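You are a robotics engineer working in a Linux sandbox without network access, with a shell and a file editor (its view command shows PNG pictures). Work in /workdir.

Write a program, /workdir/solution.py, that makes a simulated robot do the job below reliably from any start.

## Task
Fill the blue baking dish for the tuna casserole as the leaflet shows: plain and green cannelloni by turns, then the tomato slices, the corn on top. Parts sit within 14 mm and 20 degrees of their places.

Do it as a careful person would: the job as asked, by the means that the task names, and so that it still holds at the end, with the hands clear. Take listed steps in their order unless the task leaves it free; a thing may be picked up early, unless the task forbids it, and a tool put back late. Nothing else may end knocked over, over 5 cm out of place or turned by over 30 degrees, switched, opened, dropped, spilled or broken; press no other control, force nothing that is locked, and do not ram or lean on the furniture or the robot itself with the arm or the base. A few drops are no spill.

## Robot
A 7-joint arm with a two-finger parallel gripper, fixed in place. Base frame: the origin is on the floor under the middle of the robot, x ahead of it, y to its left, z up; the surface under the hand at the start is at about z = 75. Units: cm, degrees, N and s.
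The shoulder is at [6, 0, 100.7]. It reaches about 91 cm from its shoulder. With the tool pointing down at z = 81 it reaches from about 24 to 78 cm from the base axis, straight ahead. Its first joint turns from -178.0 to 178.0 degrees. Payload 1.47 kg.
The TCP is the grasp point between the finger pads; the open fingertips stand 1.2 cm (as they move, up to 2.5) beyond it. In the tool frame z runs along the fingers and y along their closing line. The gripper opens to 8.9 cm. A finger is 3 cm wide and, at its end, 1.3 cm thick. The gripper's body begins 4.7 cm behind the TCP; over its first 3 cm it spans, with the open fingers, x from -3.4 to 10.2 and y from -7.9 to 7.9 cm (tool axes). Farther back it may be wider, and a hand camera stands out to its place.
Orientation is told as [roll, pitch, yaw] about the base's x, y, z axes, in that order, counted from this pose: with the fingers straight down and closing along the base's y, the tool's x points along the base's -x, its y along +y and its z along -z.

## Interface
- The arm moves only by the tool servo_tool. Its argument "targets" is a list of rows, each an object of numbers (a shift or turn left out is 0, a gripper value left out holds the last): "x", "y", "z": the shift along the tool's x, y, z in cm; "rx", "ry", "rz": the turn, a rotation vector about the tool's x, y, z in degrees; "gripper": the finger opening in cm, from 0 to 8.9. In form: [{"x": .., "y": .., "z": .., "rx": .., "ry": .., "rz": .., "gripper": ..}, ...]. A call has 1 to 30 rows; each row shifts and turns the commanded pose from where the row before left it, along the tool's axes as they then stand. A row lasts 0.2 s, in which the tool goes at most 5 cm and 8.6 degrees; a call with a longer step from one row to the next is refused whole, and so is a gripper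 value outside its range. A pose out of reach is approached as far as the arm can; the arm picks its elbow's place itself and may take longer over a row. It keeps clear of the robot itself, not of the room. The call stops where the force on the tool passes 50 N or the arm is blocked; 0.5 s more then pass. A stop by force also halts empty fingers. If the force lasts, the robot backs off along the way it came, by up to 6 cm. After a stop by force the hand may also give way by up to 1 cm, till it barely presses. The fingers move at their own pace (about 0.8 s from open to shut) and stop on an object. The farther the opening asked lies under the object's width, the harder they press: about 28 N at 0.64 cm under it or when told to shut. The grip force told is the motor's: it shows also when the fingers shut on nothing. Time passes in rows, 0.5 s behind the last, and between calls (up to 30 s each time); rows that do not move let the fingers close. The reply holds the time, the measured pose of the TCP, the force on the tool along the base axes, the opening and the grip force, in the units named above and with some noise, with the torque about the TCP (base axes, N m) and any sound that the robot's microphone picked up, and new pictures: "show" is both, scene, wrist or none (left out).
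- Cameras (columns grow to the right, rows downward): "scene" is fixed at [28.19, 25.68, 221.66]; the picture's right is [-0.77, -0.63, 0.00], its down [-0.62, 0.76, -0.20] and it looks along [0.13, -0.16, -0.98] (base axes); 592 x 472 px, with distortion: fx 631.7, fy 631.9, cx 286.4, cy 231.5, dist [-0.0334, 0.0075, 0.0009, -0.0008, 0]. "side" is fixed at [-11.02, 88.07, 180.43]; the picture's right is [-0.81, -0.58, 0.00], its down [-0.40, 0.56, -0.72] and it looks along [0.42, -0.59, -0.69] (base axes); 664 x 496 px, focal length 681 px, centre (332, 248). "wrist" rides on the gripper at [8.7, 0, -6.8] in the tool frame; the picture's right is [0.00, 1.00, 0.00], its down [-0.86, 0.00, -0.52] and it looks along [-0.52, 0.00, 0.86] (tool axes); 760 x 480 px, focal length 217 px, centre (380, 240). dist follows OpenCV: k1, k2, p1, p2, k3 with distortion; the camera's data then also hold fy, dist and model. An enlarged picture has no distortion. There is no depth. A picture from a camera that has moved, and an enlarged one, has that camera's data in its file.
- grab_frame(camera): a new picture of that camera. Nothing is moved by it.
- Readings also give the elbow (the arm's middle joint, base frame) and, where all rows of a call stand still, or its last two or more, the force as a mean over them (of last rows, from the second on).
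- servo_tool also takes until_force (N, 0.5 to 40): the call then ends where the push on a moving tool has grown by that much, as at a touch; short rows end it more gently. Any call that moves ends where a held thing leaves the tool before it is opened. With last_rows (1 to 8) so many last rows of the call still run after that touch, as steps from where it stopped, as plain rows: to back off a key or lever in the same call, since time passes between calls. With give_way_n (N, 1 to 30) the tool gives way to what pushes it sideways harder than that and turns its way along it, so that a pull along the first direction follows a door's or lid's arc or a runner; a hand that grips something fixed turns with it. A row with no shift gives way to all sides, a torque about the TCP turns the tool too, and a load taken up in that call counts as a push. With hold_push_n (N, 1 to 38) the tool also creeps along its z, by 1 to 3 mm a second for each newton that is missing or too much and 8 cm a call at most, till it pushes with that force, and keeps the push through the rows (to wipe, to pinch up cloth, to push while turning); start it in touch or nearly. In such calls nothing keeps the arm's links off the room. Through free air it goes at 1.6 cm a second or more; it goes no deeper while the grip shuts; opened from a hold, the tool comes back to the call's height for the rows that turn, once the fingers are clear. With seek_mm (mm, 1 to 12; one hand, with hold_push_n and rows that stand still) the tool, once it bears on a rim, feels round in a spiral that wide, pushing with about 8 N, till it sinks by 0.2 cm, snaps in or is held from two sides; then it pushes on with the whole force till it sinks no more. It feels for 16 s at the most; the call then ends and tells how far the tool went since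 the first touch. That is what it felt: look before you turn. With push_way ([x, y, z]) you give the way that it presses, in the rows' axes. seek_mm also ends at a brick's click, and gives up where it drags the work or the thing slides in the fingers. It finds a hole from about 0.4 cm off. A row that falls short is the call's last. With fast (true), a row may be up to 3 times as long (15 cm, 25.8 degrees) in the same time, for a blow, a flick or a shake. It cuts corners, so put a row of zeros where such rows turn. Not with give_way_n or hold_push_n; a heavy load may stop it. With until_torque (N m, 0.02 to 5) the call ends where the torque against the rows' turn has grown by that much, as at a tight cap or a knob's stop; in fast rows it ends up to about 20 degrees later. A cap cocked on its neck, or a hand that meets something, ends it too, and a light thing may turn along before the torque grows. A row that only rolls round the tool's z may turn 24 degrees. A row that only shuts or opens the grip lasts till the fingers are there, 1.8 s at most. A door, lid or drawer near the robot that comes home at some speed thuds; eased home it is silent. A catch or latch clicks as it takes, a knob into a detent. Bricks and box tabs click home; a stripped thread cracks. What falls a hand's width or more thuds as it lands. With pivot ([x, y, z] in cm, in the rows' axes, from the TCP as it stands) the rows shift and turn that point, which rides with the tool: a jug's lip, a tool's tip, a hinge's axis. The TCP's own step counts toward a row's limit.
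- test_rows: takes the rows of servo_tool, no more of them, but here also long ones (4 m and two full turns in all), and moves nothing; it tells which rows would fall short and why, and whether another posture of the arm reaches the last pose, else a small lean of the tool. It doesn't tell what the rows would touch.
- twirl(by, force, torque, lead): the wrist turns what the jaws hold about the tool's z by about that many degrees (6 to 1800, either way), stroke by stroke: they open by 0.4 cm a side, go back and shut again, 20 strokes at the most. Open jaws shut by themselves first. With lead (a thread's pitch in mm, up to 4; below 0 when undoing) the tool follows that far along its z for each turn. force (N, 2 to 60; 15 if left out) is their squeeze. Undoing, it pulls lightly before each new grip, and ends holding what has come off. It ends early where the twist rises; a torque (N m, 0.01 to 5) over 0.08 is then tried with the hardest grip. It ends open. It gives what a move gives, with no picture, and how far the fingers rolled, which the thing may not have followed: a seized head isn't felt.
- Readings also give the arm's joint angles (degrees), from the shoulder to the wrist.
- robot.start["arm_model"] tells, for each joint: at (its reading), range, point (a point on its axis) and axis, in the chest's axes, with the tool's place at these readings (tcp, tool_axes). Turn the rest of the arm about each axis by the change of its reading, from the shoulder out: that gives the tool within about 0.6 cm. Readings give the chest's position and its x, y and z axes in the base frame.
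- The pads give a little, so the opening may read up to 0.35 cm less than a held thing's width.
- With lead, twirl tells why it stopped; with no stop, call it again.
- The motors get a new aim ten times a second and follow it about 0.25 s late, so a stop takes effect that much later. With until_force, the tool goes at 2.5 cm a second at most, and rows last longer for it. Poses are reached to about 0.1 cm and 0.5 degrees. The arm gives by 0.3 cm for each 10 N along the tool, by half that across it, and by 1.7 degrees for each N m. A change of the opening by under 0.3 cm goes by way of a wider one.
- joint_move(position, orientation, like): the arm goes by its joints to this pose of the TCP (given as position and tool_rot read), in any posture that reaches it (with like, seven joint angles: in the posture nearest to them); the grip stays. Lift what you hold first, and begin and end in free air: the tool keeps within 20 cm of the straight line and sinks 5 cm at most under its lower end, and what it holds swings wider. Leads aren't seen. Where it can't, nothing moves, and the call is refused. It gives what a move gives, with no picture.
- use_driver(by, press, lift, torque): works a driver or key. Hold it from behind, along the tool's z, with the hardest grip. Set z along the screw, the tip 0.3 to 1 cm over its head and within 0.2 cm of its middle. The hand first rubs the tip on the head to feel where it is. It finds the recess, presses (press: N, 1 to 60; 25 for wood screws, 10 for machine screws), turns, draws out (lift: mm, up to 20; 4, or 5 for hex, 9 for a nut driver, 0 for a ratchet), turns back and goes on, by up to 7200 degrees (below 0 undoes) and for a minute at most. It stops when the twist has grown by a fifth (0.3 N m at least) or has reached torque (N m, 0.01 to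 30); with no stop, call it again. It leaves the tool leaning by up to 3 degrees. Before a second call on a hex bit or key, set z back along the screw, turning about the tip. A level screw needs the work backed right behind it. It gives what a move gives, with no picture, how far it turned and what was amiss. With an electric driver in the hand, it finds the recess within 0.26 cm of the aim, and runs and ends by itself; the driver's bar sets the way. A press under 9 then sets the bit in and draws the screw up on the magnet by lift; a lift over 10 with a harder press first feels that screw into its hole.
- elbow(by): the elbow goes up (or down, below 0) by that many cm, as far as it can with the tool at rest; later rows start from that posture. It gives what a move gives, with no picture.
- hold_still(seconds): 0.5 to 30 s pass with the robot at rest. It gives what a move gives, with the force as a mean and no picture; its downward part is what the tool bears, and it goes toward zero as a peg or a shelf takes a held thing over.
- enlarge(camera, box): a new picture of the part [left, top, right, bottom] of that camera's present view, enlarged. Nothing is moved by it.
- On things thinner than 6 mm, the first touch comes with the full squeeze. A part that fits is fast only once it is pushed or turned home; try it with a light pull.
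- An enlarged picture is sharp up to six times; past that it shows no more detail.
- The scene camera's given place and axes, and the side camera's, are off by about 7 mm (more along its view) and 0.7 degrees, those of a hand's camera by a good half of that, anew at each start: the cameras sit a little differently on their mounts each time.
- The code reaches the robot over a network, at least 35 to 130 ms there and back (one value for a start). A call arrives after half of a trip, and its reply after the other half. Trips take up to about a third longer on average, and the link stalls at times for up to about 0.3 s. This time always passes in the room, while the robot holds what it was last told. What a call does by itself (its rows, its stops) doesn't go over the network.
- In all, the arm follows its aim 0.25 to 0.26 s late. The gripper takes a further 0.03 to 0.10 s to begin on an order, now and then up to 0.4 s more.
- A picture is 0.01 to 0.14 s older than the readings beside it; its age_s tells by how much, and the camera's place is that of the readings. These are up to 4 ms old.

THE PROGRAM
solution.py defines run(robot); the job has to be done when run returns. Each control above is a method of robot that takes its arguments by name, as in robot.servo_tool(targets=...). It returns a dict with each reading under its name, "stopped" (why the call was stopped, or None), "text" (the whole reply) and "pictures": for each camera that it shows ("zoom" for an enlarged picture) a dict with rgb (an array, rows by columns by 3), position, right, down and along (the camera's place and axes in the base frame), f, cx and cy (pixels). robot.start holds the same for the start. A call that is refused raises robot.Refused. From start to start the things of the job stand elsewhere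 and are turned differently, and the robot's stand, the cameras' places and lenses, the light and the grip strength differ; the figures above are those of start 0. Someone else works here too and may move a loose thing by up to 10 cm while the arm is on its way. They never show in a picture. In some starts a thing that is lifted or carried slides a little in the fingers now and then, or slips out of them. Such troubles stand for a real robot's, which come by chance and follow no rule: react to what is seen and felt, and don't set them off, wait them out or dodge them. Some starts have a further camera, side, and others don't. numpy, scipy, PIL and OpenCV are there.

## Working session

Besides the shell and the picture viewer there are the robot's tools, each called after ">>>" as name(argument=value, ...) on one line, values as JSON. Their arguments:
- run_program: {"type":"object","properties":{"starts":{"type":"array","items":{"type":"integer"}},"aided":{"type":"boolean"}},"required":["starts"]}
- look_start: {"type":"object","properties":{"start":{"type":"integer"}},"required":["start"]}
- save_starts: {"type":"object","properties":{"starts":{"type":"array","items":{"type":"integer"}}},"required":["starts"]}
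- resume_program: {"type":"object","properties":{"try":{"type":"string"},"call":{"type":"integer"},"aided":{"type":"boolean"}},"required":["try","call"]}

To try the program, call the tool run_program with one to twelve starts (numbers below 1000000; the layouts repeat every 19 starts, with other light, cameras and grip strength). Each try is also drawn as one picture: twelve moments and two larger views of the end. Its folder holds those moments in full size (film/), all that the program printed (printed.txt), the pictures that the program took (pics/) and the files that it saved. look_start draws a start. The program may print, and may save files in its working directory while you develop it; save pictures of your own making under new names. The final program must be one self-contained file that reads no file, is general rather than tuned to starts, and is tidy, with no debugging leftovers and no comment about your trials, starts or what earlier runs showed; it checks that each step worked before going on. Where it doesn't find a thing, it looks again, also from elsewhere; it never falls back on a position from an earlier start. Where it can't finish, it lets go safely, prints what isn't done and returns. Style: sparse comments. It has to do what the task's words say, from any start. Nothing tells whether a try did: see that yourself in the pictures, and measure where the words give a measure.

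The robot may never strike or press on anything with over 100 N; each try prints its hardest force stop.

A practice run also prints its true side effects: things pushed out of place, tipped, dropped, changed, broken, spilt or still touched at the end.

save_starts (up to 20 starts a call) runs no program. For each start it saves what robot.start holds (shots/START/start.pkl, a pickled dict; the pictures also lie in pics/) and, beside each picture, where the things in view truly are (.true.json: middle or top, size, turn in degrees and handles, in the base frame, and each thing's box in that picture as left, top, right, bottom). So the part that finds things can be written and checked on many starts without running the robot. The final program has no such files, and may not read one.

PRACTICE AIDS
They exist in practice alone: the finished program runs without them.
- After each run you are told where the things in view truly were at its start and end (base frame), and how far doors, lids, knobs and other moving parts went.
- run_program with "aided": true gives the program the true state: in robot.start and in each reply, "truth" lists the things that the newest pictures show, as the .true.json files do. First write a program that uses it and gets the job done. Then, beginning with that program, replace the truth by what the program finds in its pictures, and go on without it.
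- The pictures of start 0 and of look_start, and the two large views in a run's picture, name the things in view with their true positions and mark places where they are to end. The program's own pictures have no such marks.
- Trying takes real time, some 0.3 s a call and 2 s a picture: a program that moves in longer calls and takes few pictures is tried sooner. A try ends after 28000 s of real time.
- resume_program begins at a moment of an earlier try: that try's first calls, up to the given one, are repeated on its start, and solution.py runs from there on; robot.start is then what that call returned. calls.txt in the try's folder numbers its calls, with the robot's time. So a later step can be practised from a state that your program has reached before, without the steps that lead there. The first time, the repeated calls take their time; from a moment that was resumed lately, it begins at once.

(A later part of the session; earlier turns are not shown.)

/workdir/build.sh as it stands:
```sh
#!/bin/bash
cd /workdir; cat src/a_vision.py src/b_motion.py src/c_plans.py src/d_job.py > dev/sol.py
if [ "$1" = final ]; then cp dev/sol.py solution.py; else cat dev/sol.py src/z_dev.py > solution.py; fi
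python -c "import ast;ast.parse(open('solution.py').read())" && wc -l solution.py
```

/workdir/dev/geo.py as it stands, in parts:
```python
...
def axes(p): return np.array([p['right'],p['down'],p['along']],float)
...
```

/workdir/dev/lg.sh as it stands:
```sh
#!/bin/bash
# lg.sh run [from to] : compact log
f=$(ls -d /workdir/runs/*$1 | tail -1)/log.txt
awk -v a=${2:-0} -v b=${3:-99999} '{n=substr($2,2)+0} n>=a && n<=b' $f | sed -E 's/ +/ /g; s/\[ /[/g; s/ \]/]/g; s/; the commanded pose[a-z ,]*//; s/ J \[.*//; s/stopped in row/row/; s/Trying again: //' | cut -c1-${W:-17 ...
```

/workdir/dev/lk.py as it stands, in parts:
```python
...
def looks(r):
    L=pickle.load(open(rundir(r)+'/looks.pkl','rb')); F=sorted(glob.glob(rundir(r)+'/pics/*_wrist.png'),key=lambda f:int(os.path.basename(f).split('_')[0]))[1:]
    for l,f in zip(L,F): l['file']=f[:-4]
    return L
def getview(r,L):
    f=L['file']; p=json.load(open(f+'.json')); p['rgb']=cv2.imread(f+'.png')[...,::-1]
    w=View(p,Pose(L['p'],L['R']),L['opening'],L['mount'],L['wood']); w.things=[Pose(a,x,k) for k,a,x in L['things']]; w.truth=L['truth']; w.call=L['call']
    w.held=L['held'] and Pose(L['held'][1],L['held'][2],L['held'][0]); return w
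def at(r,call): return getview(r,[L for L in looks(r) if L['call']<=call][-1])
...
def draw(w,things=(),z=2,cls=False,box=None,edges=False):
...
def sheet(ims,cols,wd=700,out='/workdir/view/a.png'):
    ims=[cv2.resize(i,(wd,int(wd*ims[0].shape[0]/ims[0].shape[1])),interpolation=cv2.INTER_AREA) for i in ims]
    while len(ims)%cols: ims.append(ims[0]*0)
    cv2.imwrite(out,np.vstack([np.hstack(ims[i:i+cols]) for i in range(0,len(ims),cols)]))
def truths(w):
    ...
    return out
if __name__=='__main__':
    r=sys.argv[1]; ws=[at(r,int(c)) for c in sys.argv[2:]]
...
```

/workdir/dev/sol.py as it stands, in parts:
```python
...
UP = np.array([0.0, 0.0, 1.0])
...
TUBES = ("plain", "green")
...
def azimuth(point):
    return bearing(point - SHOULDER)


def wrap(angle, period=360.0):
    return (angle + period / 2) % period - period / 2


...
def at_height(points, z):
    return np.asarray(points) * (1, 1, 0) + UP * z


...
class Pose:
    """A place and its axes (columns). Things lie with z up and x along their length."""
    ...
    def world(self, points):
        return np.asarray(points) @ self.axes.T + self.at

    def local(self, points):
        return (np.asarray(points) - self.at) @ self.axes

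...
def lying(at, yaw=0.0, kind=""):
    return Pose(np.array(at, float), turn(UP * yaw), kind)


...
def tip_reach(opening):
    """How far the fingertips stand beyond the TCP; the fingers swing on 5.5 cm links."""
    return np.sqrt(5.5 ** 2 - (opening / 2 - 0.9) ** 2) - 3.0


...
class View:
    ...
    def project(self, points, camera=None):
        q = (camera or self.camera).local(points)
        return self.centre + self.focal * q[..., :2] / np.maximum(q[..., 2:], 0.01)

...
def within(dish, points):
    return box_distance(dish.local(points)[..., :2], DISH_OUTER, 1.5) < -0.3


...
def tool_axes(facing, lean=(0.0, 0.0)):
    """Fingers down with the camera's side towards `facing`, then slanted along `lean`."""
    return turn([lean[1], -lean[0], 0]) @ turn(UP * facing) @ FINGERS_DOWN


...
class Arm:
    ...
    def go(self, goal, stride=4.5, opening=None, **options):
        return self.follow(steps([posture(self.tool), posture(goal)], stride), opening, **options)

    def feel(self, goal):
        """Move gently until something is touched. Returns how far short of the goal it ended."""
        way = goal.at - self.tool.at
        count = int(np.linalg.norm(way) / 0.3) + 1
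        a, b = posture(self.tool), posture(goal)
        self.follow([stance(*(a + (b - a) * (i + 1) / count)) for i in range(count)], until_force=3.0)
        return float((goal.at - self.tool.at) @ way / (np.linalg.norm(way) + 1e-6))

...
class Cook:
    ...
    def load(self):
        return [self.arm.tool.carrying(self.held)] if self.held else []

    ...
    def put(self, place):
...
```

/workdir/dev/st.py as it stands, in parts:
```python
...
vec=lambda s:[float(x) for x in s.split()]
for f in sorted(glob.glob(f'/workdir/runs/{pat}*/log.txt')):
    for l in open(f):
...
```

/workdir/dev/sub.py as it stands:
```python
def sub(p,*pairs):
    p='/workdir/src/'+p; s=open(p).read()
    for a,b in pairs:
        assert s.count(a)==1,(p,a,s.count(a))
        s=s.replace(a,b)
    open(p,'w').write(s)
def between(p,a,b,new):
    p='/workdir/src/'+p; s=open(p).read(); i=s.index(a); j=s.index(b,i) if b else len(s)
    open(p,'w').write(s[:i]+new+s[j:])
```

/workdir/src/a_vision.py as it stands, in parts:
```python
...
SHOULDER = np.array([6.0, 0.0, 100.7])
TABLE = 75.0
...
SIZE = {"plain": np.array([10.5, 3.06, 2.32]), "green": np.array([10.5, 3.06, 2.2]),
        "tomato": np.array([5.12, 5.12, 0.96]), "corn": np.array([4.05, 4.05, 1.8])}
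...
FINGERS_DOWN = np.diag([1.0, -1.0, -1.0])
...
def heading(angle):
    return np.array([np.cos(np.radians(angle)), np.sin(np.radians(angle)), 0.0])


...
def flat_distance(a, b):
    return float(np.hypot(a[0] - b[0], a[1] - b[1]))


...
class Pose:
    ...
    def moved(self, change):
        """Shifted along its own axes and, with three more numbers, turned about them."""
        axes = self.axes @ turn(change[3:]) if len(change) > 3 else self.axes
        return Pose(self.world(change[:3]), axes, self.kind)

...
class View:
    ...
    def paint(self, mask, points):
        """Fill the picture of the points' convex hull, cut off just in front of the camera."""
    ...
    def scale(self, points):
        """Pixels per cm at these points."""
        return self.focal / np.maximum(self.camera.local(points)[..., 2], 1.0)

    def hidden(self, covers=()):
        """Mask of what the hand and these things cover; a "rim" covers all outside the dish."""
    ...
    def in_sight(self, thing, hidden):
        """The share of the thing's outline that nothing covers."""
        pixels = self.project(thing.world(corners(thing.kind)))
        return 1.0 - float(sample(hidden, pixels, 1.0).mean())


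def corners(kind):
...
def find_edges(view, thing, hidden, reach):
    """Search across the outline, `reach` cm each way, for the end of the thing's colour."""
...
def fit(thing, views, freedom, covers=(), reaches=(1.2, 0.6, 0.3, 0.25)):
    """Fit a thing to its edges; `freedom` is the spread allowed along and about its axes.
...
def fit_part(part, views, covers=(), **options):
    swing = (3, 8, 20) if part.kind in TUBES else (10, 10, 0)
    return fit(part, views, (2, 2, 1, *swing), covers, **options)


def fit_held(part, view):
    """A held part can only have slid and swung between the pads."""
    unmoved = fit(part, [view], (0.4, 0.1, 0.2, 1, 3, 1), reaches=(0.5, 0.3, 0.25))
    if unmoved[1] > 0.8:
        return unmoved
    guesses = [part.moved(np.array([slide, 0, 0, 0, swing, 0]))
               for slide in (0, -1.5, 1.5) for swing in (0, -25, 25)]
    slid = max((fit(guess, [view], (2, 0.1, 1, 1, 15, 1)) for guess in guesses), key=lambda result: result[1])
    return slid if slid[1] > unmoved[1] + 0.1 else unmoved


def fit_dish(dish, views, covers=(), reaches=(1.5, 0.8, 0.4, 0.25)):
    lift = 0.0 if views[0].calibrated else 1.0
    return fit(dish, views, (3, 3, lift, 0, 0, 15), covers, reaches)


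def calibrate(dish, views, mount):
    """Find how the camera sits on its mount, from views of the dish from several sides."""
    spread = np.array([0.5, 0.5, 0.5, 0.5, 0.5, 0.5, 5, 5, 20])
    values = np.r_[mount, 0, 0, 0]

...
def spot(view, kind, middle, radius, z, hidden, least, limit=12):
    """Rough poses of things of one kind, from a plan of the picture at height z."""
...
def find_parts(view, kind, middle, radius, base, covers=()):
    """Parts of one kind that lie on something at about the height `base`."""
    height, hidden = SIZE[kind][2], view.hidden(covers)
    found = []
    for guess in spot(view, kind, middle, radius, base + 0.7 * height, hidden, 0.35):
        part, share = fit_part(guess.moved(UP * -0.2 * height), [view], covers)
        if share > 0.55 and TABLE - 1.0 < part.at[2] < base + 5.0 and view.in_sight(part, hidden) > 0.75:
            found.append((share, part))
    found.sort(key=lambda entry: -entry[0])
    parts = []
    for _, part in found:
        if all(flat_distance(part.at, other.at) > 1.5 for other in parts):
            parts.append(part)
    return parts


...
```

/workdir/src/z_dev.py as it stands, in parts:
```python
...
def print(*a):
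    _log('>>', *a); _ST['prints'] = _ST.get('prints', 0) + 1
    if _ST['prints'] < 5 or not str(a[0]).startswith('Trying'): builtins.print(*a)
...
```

```bash
cd /workdir; dev/lg.sh 010_start58 25 140 | grep -E "SEE|PUT|>>|PICK|feel" | cut -c1-140| head -42; echo; for r in 62 68 67; do echo == $r; dev/lg.sh 010_start$r | grep -B3 -A2 ">> [^T]" | cut -c1-150; done; dev/lg.sh 010_start65 | grep -B4 -A3 PARK | cut -c1-140
```

```text
 64 #26 feel short -0.07 off [-0.08 0.01] F [-0.2, -0.5, 0.4] 
 72 #33 PUT [-8.75 0.] at [-8.3 -0. 2.] tilt 0 fall 0.2 held [0.11 -0.01 1.87] post [56. -28. -4. 5.]
 78 #34 feel short 0.14 off [0.13 -0.] F [0.3, -1.1, -1.6] 
 83 #38 SEE p-0.1,0.1,-0.0/1(0.2)
 90 #42 PICK green [14.87 67.14 77.19] tilt 1 err [0.22 0.03 0.01] yaw -0 tilt 1/0 post [68. -37. 0. 0.] 4.9
 95 #45 feel short -0.06 off [-0.04 -0.13] F [-0.2, -1.2, 0.0] 
 103 #52 PUT [-5.25 0.] at [-5.02 -0. 3.2] tilt 0 fall 1.4 held [0.06 0.05 2.] post [54. -26. 1. 0.]
 108 #53 feel short -0.02 off [0.04 -0.1] F [0.8, -0.2, -0.1] touch
 113 #57 SEE p-0.3,0.1,-0.0/1(0.3) g0.0,-0.1,-0.0/0(0.0)
 119 #61 PICK plain [0.82 61.76 77.27] tilt 0 err [0.27 0.05 -0.07] yaw -0 tilt 0/0 post [62. -48. 0. 0.] 4.9
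 124 #64 feel short -0.06 off [0.09 0.01] F [0.3, -0.2, -0.2] 
 132 #71 PUT [-1.75 0.] at [-1.74 -0. 3.4] tilt 0 fall 1.6 held [-0.09 0.03 2.01] post [53. -23. 0. 0.]
 137 #72 feel short -0.05 off [-0.06 -0.11] F [0.1, -1.0, -0.7] 
 141 #76 SEE p-0.3,0.1,-0.0/1(0.3) g0.0,-0.1,-0.0/2(0.0) p-0.2,-0.2,-0.0/1(0.2)
 149 #80 PICK green [10.44 71.51 77.18] tilt 1 err [0.17 0.03 0.05] yaw 1 tilt 1/0 post [71. -39. 7. 7.] 4.9
 154 #83 feel short -0.08 off [-0.15 -0.08] F [0.1, 0.7, 0.5] 
 163 #90 PUT [1.75 0.] at [1.54 0. 3.6] tilt 0 fall 1.8 held [0.2 0.03 1.98] post [51. -19. 7. 7.]
 168 #91 feel short 0.09 off [-0.02 -0.18] F [-0.9, 0.3, 0.3] 
 172 #95 SEE p-0.3,0.1,-0.0/1(0.3) g-0.0,-0.1,-0.0/0(0.0) p-0.4,-0.2,-0.0/1(0.4) g-0.4,-0.0,-0.0/1(0.3)
 180 #99 PICK plain [-12.16 60.93 76.15] tilt 1 err [0.06 0.12 0.06] yaw 0 tilt 1/0 post [63. 29. 5. 5.] 4.9
 185 #102 feel short 0.03 off [-0.07 0.07] F [0.2, 0.0, 1.1] 
 195 #109 PUT [5.25 0.] at [4.82 0. 3.6] tilt 4 fall 1.8 held [0.25 0.07 1.98] post [51. -16. 2. -2.]
 200 #110 feel short -0.15 off [0.12 -0.07] F [-0.2, -0.2, 0.6] 
 204 #114 SEE p-0.3,0.1,-0.0/1(0.3) g0.0,-0.1,-0.0/0(0.0) p-0.3,-0.2,-0.0/0(0.4) g-0.7,-0.0,-0.0/2(0.6) p-1.0,0.1,-0.0/2(1.0)
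 212 #118 PICK green [-3.93 71.97 76.91] tilt 12 err [0.02 0.09 0.09] yaw -1 tilt 12/10 post [72. 18. -4. 8.] 4.9
 217 #121 feel short -0.01 off [0.03 -0.05] F [0.2, 0.2, -0.7] 
 227 #128 PUT [8.75 0.] at [8.25 0. 3.4] tilt 4 fall 1.6 held [0.19 0.02 2.13] post [49. -13. 16. 11.]
 232 #129 feel short 0.19 off [0.11 0.11] F [-0.7, -1.5, 1.7] 
 236 #133 SEE p-0.3,0.1,-0.0/1(0.3) g-0.3,-0.1,-0.0/1(0.2) p-0.6,-0.2,-0.0/0(0.7) g-1.0,-0.0,-0.0/1(1.0) p-1.4,0.2,-0.0/0(1.4) g-0.5,0.0,-0.
 236 #133 >> there's no room to grasp the plain part.
 242 #135 SEE p-0.3,0.1,-0.0/1(0.3) g-0.3,-0.1,-0.0/1(0.2) p-0.6,-0.2,-0.0/1(0.7) g-1.0,-0.0,-0.0/0(1.0) p-1.4,0.2,-0.0/2(1.4) g-0.5,0.0,-0.
 242 #135 >> there's no room to grasp the plain part.
 248 #137 SEE p-0.3,0.1,-0.0/1(0.3) g-0.3,-0.0,-0.0/1(0.2) p-0.6,-0.2,-0.0/0(0.7) g-1.0,-0.0,-0.0/1(1.0) p-1.4,0.2,-0.0/3(1.4) g-0.5,0.0,-0.
 248 #137 >> there's no room to grasp the plain part.
 254 #139 SEE p-0.3,0.1,-0.0/1(0.3) g-0.2,-0.1,-0.0/2(0.2) p-0.6,-0.2,-0.0/0(0.7) g-1.0,-0.0,-0.0/0(1.0) p-1.4,0.2,-0.0/2(1.4) g-0.5,0.0,-0.
 254 #139 >> there's no room to grasp the plain part.

== 62
 101 #57 SEE p0.3,-0.1,-0.0/1(0.3) g0.2,-0.0,-0.0/1(0.3)
 108 #61 PICK plain [27.31 13.18 76.02] tilt 1 err [0.07 0.02 0.18] yaw -0 tilt 1/0 post [25. 67. -7. -1.] 4.9
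 113 #64 feel short 0.71 off [-0.14 0.08] F [-0.2, 0.4, 0.7] touch
 113 #64 >> a finger is held up beside the plain part.
 118 #67 SEE p0.3,-0.1,-0.0/2(0.3) g0.2,-0.0,-0.0/0(0.3)
 125 #71 PICK plain [38.55 22.9 76.69] tilt 6 err [0.04 -0.1 0.] yaw -0 tilt 6/7 post [40. 15. -4. -5.] 4.9
== 68
 155 #87 feel short -0.03 off [-0. -0.19] F [0.3, 0.5, -0.6] 
 156 #88 grip 1.60 -> 3.08 27.2 F [-0.4, -0.1, 0.4]
 159 #91 grip 3.10 -> 3.14 0.1 F [0.0, 0.2, 0.0]
 159 #91 >> the green part slipped out.
 164 #93 SEE p0.1,-0.1,-0.0/1(0.2) g0.0,-0.1,-0.0/1(0.1) p0.1,-0.1,-0.0/1(0.1)
 171 #97 PICK green [47.71 21.7 77.12] tilt 11 err [-0.1 -0.09 -0.02] yaw -0 tilt 11/10 post [47. 63. 0. -11.] 4.9
--
 191 #108 feel short -0.08 off [-0.05 -0.01] F [-0.3, 0.6, -0.9] 
 192 #109 grip 3.55 -> 3.53 0.0 F [1.1, -0.2, -0.4]
 196 #112 SEE p0.1,-0.1,-0.0/0(0.2) g0.1,-0.1,-0.0/1(0.1) p-0.1,-0.1,-0.0/1(0.1) g-0.3,-0.1,-0.0/2(0.3)
 200 #114 >> the plain part isn't where it was.
 204 #116 SEE p0.1,-0.1,-0.0/0(0.2) g0.1,-0.1,-0.0/2(0.1) p-0.1,-0.1,-0.0/1(0.1) g-0.2,-0.1,-0.0/1(0.3)
 210 #120 PICK plain [36.17 20.95 77.15] tilt 0 err [-0.06 -0.12 0.05] yaw 0 tilt 0/0 post [37. 52. 0. 0.] 4.9
--
 540 #329 grip 2.60 -> 4.08 28.1 F [-0.3, 1.1, 0.2]
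 544 #332 STOP row 4: the held thing left the tool[51.48 -35.5 86.44] [1.5, 2.1, -0.4] 2.64
 545 #333 grip 4.10 -> 4.11 0.0 F [-0.1, -0.4, 0.5]
 545 #333 >> the corn part slipped out.
 548 #335 SEE c-0.0,-0.1,0.0/1(0.1) c-0.2,-0.0,0.0/2(0.1)
 556 #339 PICK corn [55.65 -36.67 76.62] tilt 1 err [0.03 0.08 0.08] yaw 0 tilt 1/0 post [62. -24. 0. 0.] 5.9
== 67
 179 #101 grip 1.60 -> 3.07 27.9 F [0.1, -0.5, 0.2]
 183 #104 STOP row 3: the held thing left the tool[27.74 57.88 86.75] [3.7, -0.7, 0.5] 1.59
 184 #105 grip 3.10 -> 3.12 0.0 F [-0.6, 0.3, -0.4]
 184 #105 >> the green part slipped out.
 186 #107 SEE p0.2,0.0,-0.0/1(0.2) g0.2,-0.2,-0.0/4(0.1) p-0.0,-0.1,-0.0/1(0.1)
 196 #111 PICK green [24.81 60.82 77.25] tilt 1 err [0.08 -0.09 -0.05] yaw 0 tilt 1/0 post [64. -38. 0. 0.] 4.9
--
 216 #122 feel short 0.06 off [0.11 0.05] F [0.0, 0.4, -1.6] 
 218 #123 grip 3.52 -> 3.51 0.0 F [-0.3, -1.1, 0.4]
 221 #126 SEE p0.2,0.0,-0.0/0(0.2) g0.2,-0.2,-0.0/2(0.1) p-0.1,-0.0,-0.0/0(0.2) g-0.2,0.1,-0.0/1(0.3)
 226 #128 >> the plain part isn't where it was.
 230 #130 SEE p0.2,0.0,-0.0/0(0.2) g0.1,-0.2,-0.0/2(0.1) p-0.1,-0.0,-0.0/0(0.2) g-0.2,0.1,-0.0/1(0.3)
 236 #132 >> the plain part isn't where it was.
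 240 #134 SEE p0.2,0.0,-0.0/0(0.2) g0.1,-0.2,-0.0/3(0.1) p-0.2,-0.0,-0.0/1(0.2) g-0.2,0.1,-0.0/2(0.3)
 252 #140 PICK plain [3.17 65.39 76.84] tilt 10 err [1.65 0.12 0.07] yaw 0 tilt 10/10 post [66. 43. 7. -7.] 4.9
 218 #121 feel short 0.05 off [-0.12 0.] F [0.1, 0.5, 0.6] 
 220 #122 grip 1.60 -> 3.18 28.2 F [0.0, 0.0, -0.2]
 231 #127 feel short 0.44 off [0.16 0.09] F [0.8, 0.0, -0.1] touch
 233 #128 grip 3.63 -> 3.67 0.1 F [-0.2, -1.0, -0.4]
 234 #129 PARK True
 238 #131 SEE p0.3,-0.1,-0.0/2(0.2) g0.1,0.0,-0.0/1(0.2) p-0.1,-0.0,-0.0/2(0.2) g-0.3,-0.3,-0.0/2(0.3) p-0.6,0.1,-0.0/2(0.6)
 244 #135 PICK green [36.82 22.42 77.21] tilt 1 err [0.22 -0.1 -0.01] yaw -1 tilt 1/180 post [38. -33. 0. 0.] 4.9
 249 #138 feel short 0.04 off [-0.03 -0.08] F [-0.4, 0.2, 0.7] 
```

```bash
cd /workdir/dev; cat > tubes.py <<'E'
import re,glob,sys,numpy as np
for f in sorted(glob.glob(f'/workdir/runs/{sys.argv[1]}*/log.txt')):
    out=[];put=None;prev=[]
    for l in open(f):
        m=re.search(r'PUT \[\s*(\S+)\s+0\.\s*\] at \[\s*(\S+).*tilt (\d+) fall (\S+)',l)
        if m: put=[float(x) for x in m.groups()]; touch=''
        if put and 'feel' in l: touch='T' if 'touch' in l else ''
        if 'SEE' in l and put:
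            e=[float(x) for x in re.findall(r' [pg](-?\d+\.\d)',l)]; i=round((put[0]+8.75)/3.5)
            if len(e)==i+1:
                out.append('%+.1f(t%d f%.1f%s n%+.1f)'%(put[0]+e[i]-put[1],put[2],put[3],touch,e[i-1]-prev[i-1] if i and len(prev)>=i else 0))
            prev=e; put=None
    print(f.split('/')[-2][4:],*out,'|',*prev)
E
python tubes.py 010; python tubes.py 009 | cut -c1-170
```

```text
start58 -0.5(t0 f0.2 n+0.0) -0.2(t0 f1.4T n-0.2) -0.2(t0 f1.6 n+0.0) -0.2(t0 f1.8 n-0.2) -0.6(t4 f1.8 n-0.3) +0.0(t4 f1.6 n-0.4) | -0.3 -0.3 -0.6 -1.0 -1.4 -0.5
start59 -0.1(t4 f0.4 n+0.0) -0.1(t0 f1.6 n+0.0) +0.1(t0 f1.4 n+0.0) +0.0(t0 f1.6T n-0.1) +0.1(t0 f1.6 n-0.1) +0.8(t4 f1.6 n-0.2) | 0.3 0.1 -0.0 -0.3 -0.5 0.3
start62 +0.1(t4 f0.4 n+0.0) -0.0(t0 f1.6T n-0.2) -0.3(t0 f1.8 n-0.1) -0.1(t0 f1.4T n-0.1) -0.2(t0 f1.4 n+0.0) +0.2(t4 f1.6 n+0.1) | 0.3 -0.0 -0.4 -0.3 -0.5 -0.3
start65 -0.0(t4 f0.2 n+0.0) -0.0(t0 f1.8 n-0.1) -0.0(t0 f1.6 n-0.1) +0.0(t0 f1.6 n-0.1) -0.2(t0 f1.8 n-0.1) +0.0(t4 f1.6 n-0.1) | 0.3 0.1 -0.1 -0.4 -0.7 -0.5
start67 -0.0(t4 f0.2 n+0.0) -0.1(t0 f1.4T n-0.1) -0.0(t0 f1.6 n+0.1) +0.0(t0 f1.6 n-0.1) +0.0(t0 f2.0 n-0.2) +0.1(t4 f1.6 n+0.0) | 0.2 0.1 -0.2 -0.4 -0.4 -0.4
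start68 -0.2(t4 f0.0T n+0.0) +0.1(t0 f1.4T n-0.1) +0.1(t0 f1.8T n-0.2) -0.1(t0 f1.6 n-0.2) +0.2(t0 f1.6 n+0.1) +0.1(t0 f1.6 n-0.2) | 0.0 0.1 -0.1 -0.2 -0.4 -0.4
start38 +0.1(t4 f0.0T n+0.0) -0.3(t0 f1.8 n-0.2) +0.1(t0 f1.8 n+0.1) +0.1(t0 f2.2 n+0.0) -0.1(t0 f2.0 n+0.0) +0.3(t4 f2.2T n+0.1) | 0.3 0.2 0.2 0.2 0.1 0.1
start40 +0.2(t0 f0.0T n+0.0) +0.1(t0 f1.8 n+0.1) -0.0(t0 f2.2 n+0.1) +0.1(t0 f1.8 n+0.0) +0.0(t0 f1.8 n+0.0) | 0.7 0.7 0.5 0.5 0.4
start41 +0.0(t0 f0.0T n+0.0) -0.0(t0 f1.2T n-0.4) +0.0(t0 f1.6 n+0.0) +0.0(t0 f1.4T n-0.3) -0.2(t0 f1.4T n-0.1) -0.5(t4 f1.6 n-0.3) | 0.2 0.3 -0.1 -0.2 -0.6 -1.0
start46 +0.1(t4 f0.0T n+0.0) +0.1(t0 f1.8 n+0.0) -0.1(t0 f1.6 n+0.0) -0.1(t0 f1.8 n+0.0) +0.1(t0 f2.0 n+0.1) | -1.8 -1.8 1.0
start47 +0.1(t4 f0.0T n+0.0) -0.1(t0 f1.8 n-0.3) -0.0(t0 f2.0 n+0.0) -0.2(t0 f2.0 n+0.0) -0.1(t0 f2.0 n+0.0) -0.1(t4 f2.0 n+0.0) | 0.4 0.4 0.2 -0.1 -0.3 -0.6
start48 +0.1(t4 f0.0T n+0.0) -0.1(t0 f2.0 n+0.1) -0.0(t0 f1.8 n+0.2) +0.1(t0 f2.2 n-0.1) +0.0(t0 f1.6 n+0.0) -0.1(t4 f2.2 n+0.0) | 0.6 0.6 0.1 -0.0 -0.2 -0.4
start51 +0.2(t0 f0.0T n+0.0) -0.2(t0 f1.6 n-0.1) -0.1(t0 f1.8 n+0.0) -0.0(t0 f2.0 n+0.0) +0.5(t0 f1.2T n-0.3) +0.1(t4 f1.8T n-0.1) | 0.4 0.2 0.0 -0.4 0.2 0.2
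start53 +0.3(t4 f0.0T n+0.0) +0.2(t0 f1.8 n+0.0) -0.1(t0 f1.6 n+0.0) +0.0(t0 f1.8 n+0.0) -0.0(t0 f2.2 n+0.0) +0.0(t0 f2.2T n+0.0) | 0.8 0.9 0.6 0.4 0.2 0.1
```

```bash
cd /workdir; cat > dev/exp_head.py <<'E'

np.set_printoptions(precision=2, suppress=True, linewidth=200)
_KN = {'plain': 'plain', 'spina': 'green', 'tomat': 'tomato', 'corn ': 'corn', 'blue ': 'dish'}
def truth(arm):
    r = arm.robot.grab_frame(camera='scene'); out = []
    for t in r['truth']:
        k = _KN.get(t['name'][:5])
        if not k: continue
        p = lying(t['centre'], t['yaw'] + (90 if k in TUBES else 0), k); p.t = t['tilt']
        if k == 'dish': p.at[2] = 75; dish = p
        else: out.append(p)
    return dish, out
def tubes(arm, tag):
    dish, P = truth(arm); P = sorted((p for p in P if p.kind in TUBES and within(dish, p.at)), key=lambda p: dish.local(p.at)[0])
    print(tag, *['%.1f/%.1f/%d' % (dish.local(p.at)[0], dish.local(p.at)[2], p.t) for p in P], 'F', arm.reply['ft_force']); return dish, P
def shifted(tool, v): return Pose(tool.at + v, tool.axes)
E
cat > dev/exp1.py <<'E'
def run(robot):
    arm = Arm(robot); dish, P = tubes(arm, 'start'); X = dish.axes[:, 0]
    def hand(at, roll=0):
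        f = min((dish.yaw + 90, dish.yaw - 90), key=lambda f: abs(wrap(f - azimuth(dish.at))))
        return Pose(np.array(at), tool_axes(f, X[:2] * roll))
    def drag(i, d, press):
        dish, P = truth(arm); P = sorted((p for p in P if p.kind in TUBES), key=lambda p: dish.local(p.at)[0])
        top = hand(at_height(P[i].at, 78.0 + tip_reach(0)))
        arm.go(shifted(top, UP * 8), opening=0); arm.go(shifted(top, UP * 1.2)); print(' short %.2f' % arm.feel(shifted(top, UP * -0.6)), arm.reply['ft_force'])
        arm.go(shifted(arm.tool, UP * -press)); print(' F', arm.reply['ft_force'])
        arm.go(shifted(arm.tool, X * d), stride=0.2); F = arm.reply['ft_force']; z = arm.tool.at[2] - top.at[2]
        arm.go(shifted(arm.tool, UP * 8)); arm.go(hand(dish.world((0, -14, 22)))); tubes(arm, 'drag %d %.1f F %s z %.2f:' % (i, d, F, z))
    def wedge(i, side, down, d):
        dish, P = truth(arm); P = sorted((p for p in P if p.kind in TUBES), key=lambda p: dish.local(p.at)[0])
        h = hand(np.zeros(3), side * 15); y = -side * np.sign(h.axes[:, 1] @ X)
        tip = h.axes @ (0, y * (4.0 + 0.375), tip_reach(8.0))
        v = at_height(P[i].at - side * 1.55 * X, 77.7); top = Pose(v - tip, h.axes)
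        arm.go(shifted(top, UP * 9), opening=8.0); arm.go(shifted(top, UP * 1.2)); print(' short %.2f' % arm.feel(shifted(top, UP * -down)), arm.reply['ft_force'])
        arm.go(shifted(top, UP * -down + X * side * d), stride=0.15, until_force=10); F = arm.reply['ft_force']; z = arm.tool.at[2] - top.at[2]
        arm.go(shifted(arm.tool, UP * 9)); arm.go(hand(dish.world((0, -14, 22)))); tubes(arm, 'wedge %d %d F %s z %.2f:' % (i, side, F, z))
    drag(4, 0.8, 0.1)
    drag(3, 0.8, 0.2)
    wedge(2, 1, 0.6, 0.5)
    wedge(3, -1, 0.6, 0.5)
E
cat dev/sol.py dev/exp_head.py dev/exp1.py > solution.py
```

```text
(no output)
```

>>> resume_program(try="010_start58", call=133, aided=true)

```text
start 58: the program ran to its end; ended at 277 s after 35 calls; force stops 0; side effects: none; picture: runs/011_start58/film.png
truly, at the start (base frame, cm): blue baking dish middle [27.0, 47.7, 78.1], turned -45.0 degrees; plain cannelloni middle [-12.2, 60.8, 76.2], turned -134.0 degrees; spinach cannelloni middle [-4.0, 71.9, 77.0], turned -153.0 degrees; plain cannelloni middle [0.6, 61.6, 77.2], turned -43.0 degrees; spinach cannelloni middle [10.3, 71.4, 77.2], turned -42.0 degrees; plain cannelloni middle [3.3, 48.5, 76.4], turned 89.0 degrees; spinach cannelloni middle [14.7, 67.0, 77.2], turned -44.0 degrees; tomato slice middle [21.7, 28.6, 75.5], turned -126.0 degrees; corn wheel middle [47.3, 35.5, 76.7], turned -127.0 degrees; tomato slice middle [36.0, 27.2, 76.3], turned 165.0 degrees; corn wheel middle [42.0, 49.3, 75.9], turned 53.0 degrees; tomato slice middle [30.4, 19.2, 76.3], turned -140.0 degrees; corn wheel middle [10.4, 42.6, 75.9], turned 7.0 degrees; tomato slice middle [41.1, 21.3, 76.3], turned 178.0 degrees; corn wheel middle [39.9,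 33.4, 76.7], turned -136.0 degrees; tomato slice middle [40.8, 10.6, 76.3], turned 160.0 degrees
truly, at the end (base frame, cm): blue baking dish middle [27.0, 47.7, 78.1], turned -45.0 degrees; plain cannelloni middle [30.5, 44.7, 76.8], turned 133.0 degrees; spinach cannelloni middle [32.8, 42.0, 76.8], turned 135.0 degrees; plain cannelloni middle [25.1, 49.6, 76.8], turned -45.0 degrees; spinach cannelloni middle [27.4, 47.6, 76.8], turned -45.0 degrees; plain cannelloni middle [20.7, 54.1, 76.8], turned 135.0 degrees; spinach cannelloni middle [22.9, 51.8, 76.8], turned -45.0 degrees; tomato slice middle [21.7, 28.6, 75.5], turned -126.0 degrees; corn wheel middle [47.3, 35.5, 76.7], turned -127.0 degrees; tomato slice middle [36.0, 27.2, 76.3], turned 165.0 degrees; corn wheel middle [42.0, 49.3, 75.9], turned 53.0 degrees; tomato slice middle [30.4, 19.2, 76.3], turned -140.0 degrees; corn wheel middle [10.4, 42.6, 75.9], turned 7.0 degrees; tomato slice middle [41.1, 21.3, 76.3], turned 178.0 degrees; corn wheel middle [39.9, 33.4, 76.7], turned -136.0 degrees; tomato slice middle [40.8, 10.6, 76.3], turned 160.0 degrees
start -9.0/1.8/0 -5.5/1.8/0 -2.3/1.8/0 0.8/1.8/0 4.0/1.8/0 8.1/1.8/0 F [0.1, -0.3, 0.2]
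 short 0.59 [-0.4, -0.6, 0.6]
 F [-0.1, -1.2, 2.3]
drag 4 0.8 F [-0.2, 1.7, 3.3] z 0.01: -9.0/1.8/0 -5.5/1.8/0 -2.3/1.8/0 0.8/1.8/0 4.6/1.8/0 8.1/1.8/0 F [0.4, -0.3, 0.3]
 short 0.62 [0.6, -0.4, -0.3]
 F [-0.6, -2.1, 4.7]
drag 3 0.8 F [-1.9, 0.9, 4.9] z 0.08: -9.0/1.8/0 -5.5/1.8/0 -2.3/1.8/0 0.8/1.8/0 4.6/1.8/0 8.1/1.8/0 F [-0.4, -0.9, 0.3]
 short 0.76 [0.2, -0.1, -0.5]
wedge 2 1 F [-0.3, 0.9, 4.0] z -0.29: -9.0/1.8/0 -5.7/1.8/0 -2.1/1.8/0 1.0/1.8/0 4.6/1.8/0 8.1/1.8/0 F [0.2, -0.2, 0.0]
 short 0.53 [-0.1, 0.3, -0.5]
wedge 3 -1 F [2.2, -0.6, 4.5] z -0.35: -9.0/1.8/0 -5.8/1.8/0 -2.7/1.8/0 0.4/1.8/0 4.6/1.8/0 8.1/1.8/0 F [0.4, -1.2, -0.9]
```

```bash
cd /workdir/dev; python - <<'E'
from lk import *
ws=[at('010_start67',127),at('010_start67',139),at('010_start68',113),at('010_start62',61)]
sheet([draw(w,w.things) for w in ws],2,760)
E
```

```text
(no output)
```

View /workdir/view/a.png

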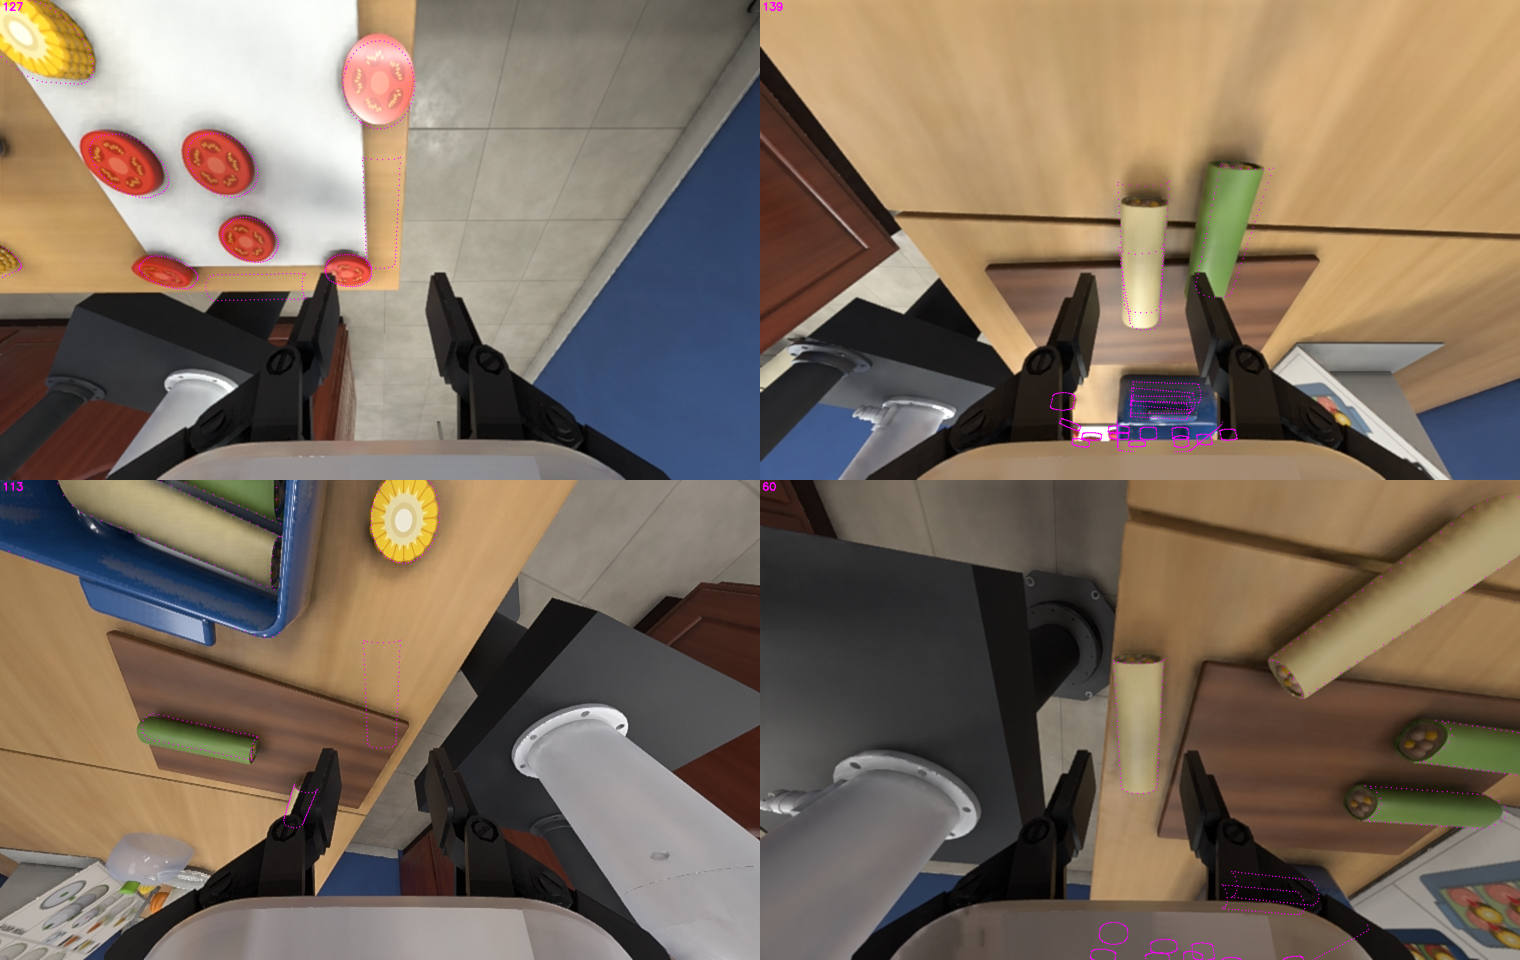

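```bash
cd /workdir/dev; python - <<'E'
from sub import *
sub('a_vision.py',
('''    swing = (3, 8, 20) if part.kind in TUBES else (10, 10, 0)
    return fit(part, views, (2, 2, 1, *swing), covers, **options)
''','''    swing = (3, 8, 20) if part.kind in TUBES else (10, 10, 0)
    part, share = fit(part, views, (2, 2, 1, *swing), covers, **options)
    return (part if part.axes[2, 2] >= 0 else replace(part, axes=part.axes @ FINGERS_DOWN)), share


def fit_unsure(guess, view, covers):
    """Fit a part from a rough guess; it may also lie higher, slanted or on edge."""
    best = fit_part(guess, [view], covers)
    if guess.kind in TUBES:
        slides = [(slide, 0, 0) for slide in (-1.8, 1.8)]
        slants = [(slide, 0, 0, 0, pitch, 0) for slide in (-1, 1) for pitch in (0, -30, 30)]
    else:
        slides = []
        slants = [(0, 0, 0, *heading(angle) * tilt) for tilt in (45, 90) for angle in range(0, 360, tilt)]
    sight_line = (view.camera.at - guess.at) / (view.camera.at - guess.at)[2]
    raised = [replace(guess, at=guess.at + sight_line * rise) for rise in (1.2, 4.5)]
    for starts, enough, margin in (([best[0].moved(slide) for slide in slides], 0.9, 0.03),
                                   (raised, 0.8, 0.1),
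                                   ([pose.moved(slant) for pose in raised for slant in slants], 0.8, 0.15)):
        if starts and best[1] < enough:
            other = max((fit_part(start, [view], covers) for start in starts), key=lambda result: result[1])
            best = other if other[1] > max(best[1] + margin, 0.65) else best
    return best
'''),
('''    for guess in spot(view, kind, middle, radius, base + 0.7 * height, hidden, 0.35):
        part, share = fit_part(guess.moved(UP * -0.2 * height), [view], covers)
        if share > 0.55 and TABLE - 1.0 < part.at[2] < base + 5.0 and view.in_sight(part, hidden) > 0.75:
''','''    for guess in spot(view, kind, middle, radius, base + 0.7 * height, hidden, 0.3):
        if view.in_sight(guess, hidden) < 0.6:
            continue
        part, share = fit_unsure(guess.moved(UP * -0.2 * height), view, covers)
        if share > 0.55 and TABLE - 1.0 < part.at[2] < TABLE + 10.0 and view.in_sight(part, hidden) > 0.75:
'''))
E
cd ..; ./build.sh; cd dev; cat > ev3.py <<'E'
from lk import *
import time
from multiprocessing import Pool
def fill(w,p):
    m=np.zeros(w.hand.shape,np.float32); w.paint(m,p.world(corners(p.kind)*.8)); m*=1-w.hand
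    return float((w.maps[p.kind]*m).sum()/max(m.sum(),1))
def job(a):
    r,i=a; L=looks(r)[i]; w=getview(r,L); T=truths(w); dish=[t for t in w.things if t.kind=='dish']; lf=[t for t in w.things if t.kind=='leaflet']
    if not dish or not lf or w.held or not L['mount'].any(): return []
    dish=dish[0]; out=[]; t0=time.time()
    inside=flat_distance(w.tool.at,dish.at)<9
    placed=[t for t in w.things if t.kind in SIZE and within(dish,t.at)]
    kinds=[k for k in SIZE] if not inside else (['corn'] if any(t.kind=='corn' for t in placed) else ['tomato'] if any(t.kind=='tomato' for t in placed) else list(TUBES))
    covers=[replace(dish,kind='rim')] if inside else [dish,lf[0]]; hid=w.hidden(covers)
    far=w.tool.at[2]>100; mid,rad=(dish.at,65 if far else 17) if inside or far else (w.tool.world((0,0,8)),17)
    for k in kinds:
        base=75+({'corn':4.0,'tomato':3.0}.get(k,.64) if inside else .5)
        F=[p for p in find_parts(w,k,mid,rad,base,covers) if within(dish,p.at)==inside and flat_distance(p.at,SHOULDER)<92]
        for p in F:
            t=min((t for t in T if t.kind==k),key=lambda t:flat_distance(t.at,p.at),default=None); d=flat_distance(t.at,p.at) if t else 99
            e=[find_edges(w,p,hid,.25)]; sh=fit_part(p,[w],covers,reaches=(.25,))[1]
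            out.append(dict(r=r,call=w.call,k=k,inside=inside,far=far,d=d,dz=p.at[2]-t.at[2] if t else 0,tilt=p.tilt,tt=t.t['tilt'] if t else 0,fill=fill(w,p),share=sh,p=p,scale=float(w.scale(p.at))))
        for t in T:
            if t.kind==k and within(dish,t.at)==inside and flat_distance(t.at,mid)<rad-5 and w.in_sight(t,hid)>.9 and not any(flat_distance(t.at,p.at)<2.5 for p in F):
                out.append(dict(r=r,call=w.call,k=k,inside=inside,far=far,d=-1,p=t,scale=float(w.scale(t.at))))
    out.append(dict(time=time.time()-t0,far=far)); return out
if __name__=='__main__':
    J=[(os.path.basename(d),i) for pat in sys.argv[2:] for d in sorted(glob.glob(f'/workdir/runs/{pat}*')) if os.path.exists(d+'/looks.pkl') for i in range(0,len(looks(d)),int(sys.argv[1]))]
    with Pool(2) as P: R=sum(P.map(job,J,4),[])
    pickle.dump(R,open('ev3.pkl','wb'))
    tm=[x['time'] for x in R if 'time' in x]; print('views',len(tm),'time mean %.1f max %.1f'%(np.mean(tm),max(tm))); R=[x for x in R if 'k' in x]
    for ins in (False,True):
      for k in SIZE:
        S=[x for x in R if x['k']==k and x['inside']==ins]; G=[x for x in S if 0<=x['d']<2.5]
        if not G: continue
        q=lambda key,ps,G=G: np.percentile([x[key] for x in G],ps)
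        print('in' if ins else 'out',k,'ok',len(G),'miss',sum(x['d']<0 for x in S),'false',sum(x['d']>=2.5 for x in S),'d',q('d',[50,95,100]),'dz',q('dz',[0,5,95,100]),'fill',q('fill',[0,5]),'share',q('share',[0,5]),'tilt>20',sum(x['tilt']>20 and min(x['tt'],180-x['tt'])<12 for x in G))
    print('false:',*['%s#%d %s f%.2f s%.2f sc%.0f t%.0f'%(x['r'][9:],x['call'],x['k'],x['fill'],x['share'],x['scale'],x['tilt']) for x in R if x['d']>=2.5][:30],sep=' | ')
E
export OMP_NUM_THREADS=1 OPENBLAS_NUM_THREADS=1; time python ev3.py 3 009 010
```

```text
1418 solution.py
views 278 time mean 0.8 max 3.6
out plain ok 56 miss 0 false 8 d [0.16 1.92 2.41] dz [-1.24 -0.55  0.48  2.94] fill [0.67 0.79] share [0.59 0.66] tilt>20 3
out green ok 69 miss 0 false 3 d [0.16 1.49 1.68] dz [-1.48 -0.52  0.21  1.84] fill [0.81 0.93] share [0.62 0.78] tilt>20 3
out tomato ok 93 miss 0 false 24 d [0.15 0.29 0.53] dz [-0.41 -0.31  0.05  0.09] fill [0.58 0.76] share [0.8  0.92] tilt>20 0
out corn ok 109 miss 0 false 51 d [0.17 0.35 0.99] dz [-0.26 -0.15  0.19  0.74] fill [0.43 0.48] share [0.73 0.98] tilt>20 0
in plain ok 96 miss 0 false 0 d [0.17 0.26 0.3 ] dz [-0.23 -0.18  0.3   0.47] fill [0.96 1.  ] share [0.91 0.92] tilt>20 0
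in green ok 81 miss 0 false 0 d [0.18 0.28 0.45] dz [-0.24  0.02  0.55  0.8 ] fill [0.99 1.  ] share [0.84 0.89] tilt>20 0
in tomato ok 99 miss 1 false 14 d [0.18 0.36 0.45] dz [-0.32 -0.22  0.08  0.22] fill [0.43 0.69] share [0.75 0.88] tilt>20 0
in corn ok 65 miss 0 false 23 d [0.14 0.24 0.27] dz [-0.14 -0.12  0.15  0.21] fill [0.41 0.46] share [0.95 0.97] tilt>20 0
false: | 38#22 plain f0.31 s0.56 sc18 t0 | 38#76 plain f1.00 s0.77 sc13 t7 | 38#76 green f0.89 s0.89 sc12 t33 | 38#130 corn f0.58 s1.00 sc16 t1 | 38#244 tomato f0.86 s0.98 sc12 t3 | 38#284 corn f0.51 s1.00 sc14 t5 | 38#284 corn f0.61 s1.00 sc11 t0 | 38#324 corn f0.53 s0.95 sc15 t7 | 38#358 corn f0.60 s1.00 sc13 t1 | 38#358 corn f0.58 s0.98 sc13 t3 | 40#111 plain f0.84 s0.67 sc14 t35 | 41#60 green f0.70 s0.86 sc14 t28 | 41#153 tomato f0.88 s1.00 sc15 t2 | 41#193 tomato f0.85 s1.00 sc17 t2 | 41#210 tomato f0.87 s1.00 sc11 t0 | 41#227 tomato f0.87 s0.94 sc13 t1 | 41#250 corn f0.68 s1.00 sc12 t2 | 41#290 corn f0.65 s1.00 sc16 t1 | 41#347 corn f0.61 s1.00 sc14 t2 | 46#76 plain f0.61 s0.67 sc10 t4 | 47#22 plain f0.97 s0.78 sc13 t34 | 47#187 tomato f0.86 s0.97 sc13 t2 | 47#187 corn f0.57 s1.00 sc15 t1 | 47#227 tomato f0.85 s1.00 sc14 t1 | 47#227 corn f0.72 s1.00 sc12 t2 | 47#261 tomato f0.80 s0.97 sc11 t4 | 47#324 corn f0.60 s1.00 sc14 t1 | 47#358 corn f0.48 s1.00 sc15 t0 | 47#358 corn f0.61 s0.98 sc12 t2 | 48#92 tomato f0.85 s0.91 sc14 t0
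real	2m25.734s
user	4m30.663s
sys	0m13.736s
```

```bash
cd /workdir/dev; cat > sh3.py <<'E'
from lk import *
R=[x for x in pickle.load(open('ev3.pkl','rb')) if 'k' in x]
S=[x for x in R if eval(sys.argv[1])]; print(len(S)); ims=[]
for x in S[:int(sys.argv[2])]:
    w=at(x['r'],x['call']); c=np.clip(w.project(x['p'].at),(110,90),(650,390)).astype(int)
    im=draw(w,[x['p']],2,False,(c[0]-110,c[1]-90,c[0]+110,c[1]+90),True)
    cv2.putText(im,'%s d%.1f s%.2f f%.2f t%.0f'%(x['r'][9:],x['d'],x.get('share',0),x.get('fill',0),x.get('tilt',0)),(60,20),0,.6,(0,0,255),2); ims.append(im)
sheet(ims,5,300)
E
python sh3.py "x['k'] in TUBES and x['d']>1.0" 20
```

```text
26
```

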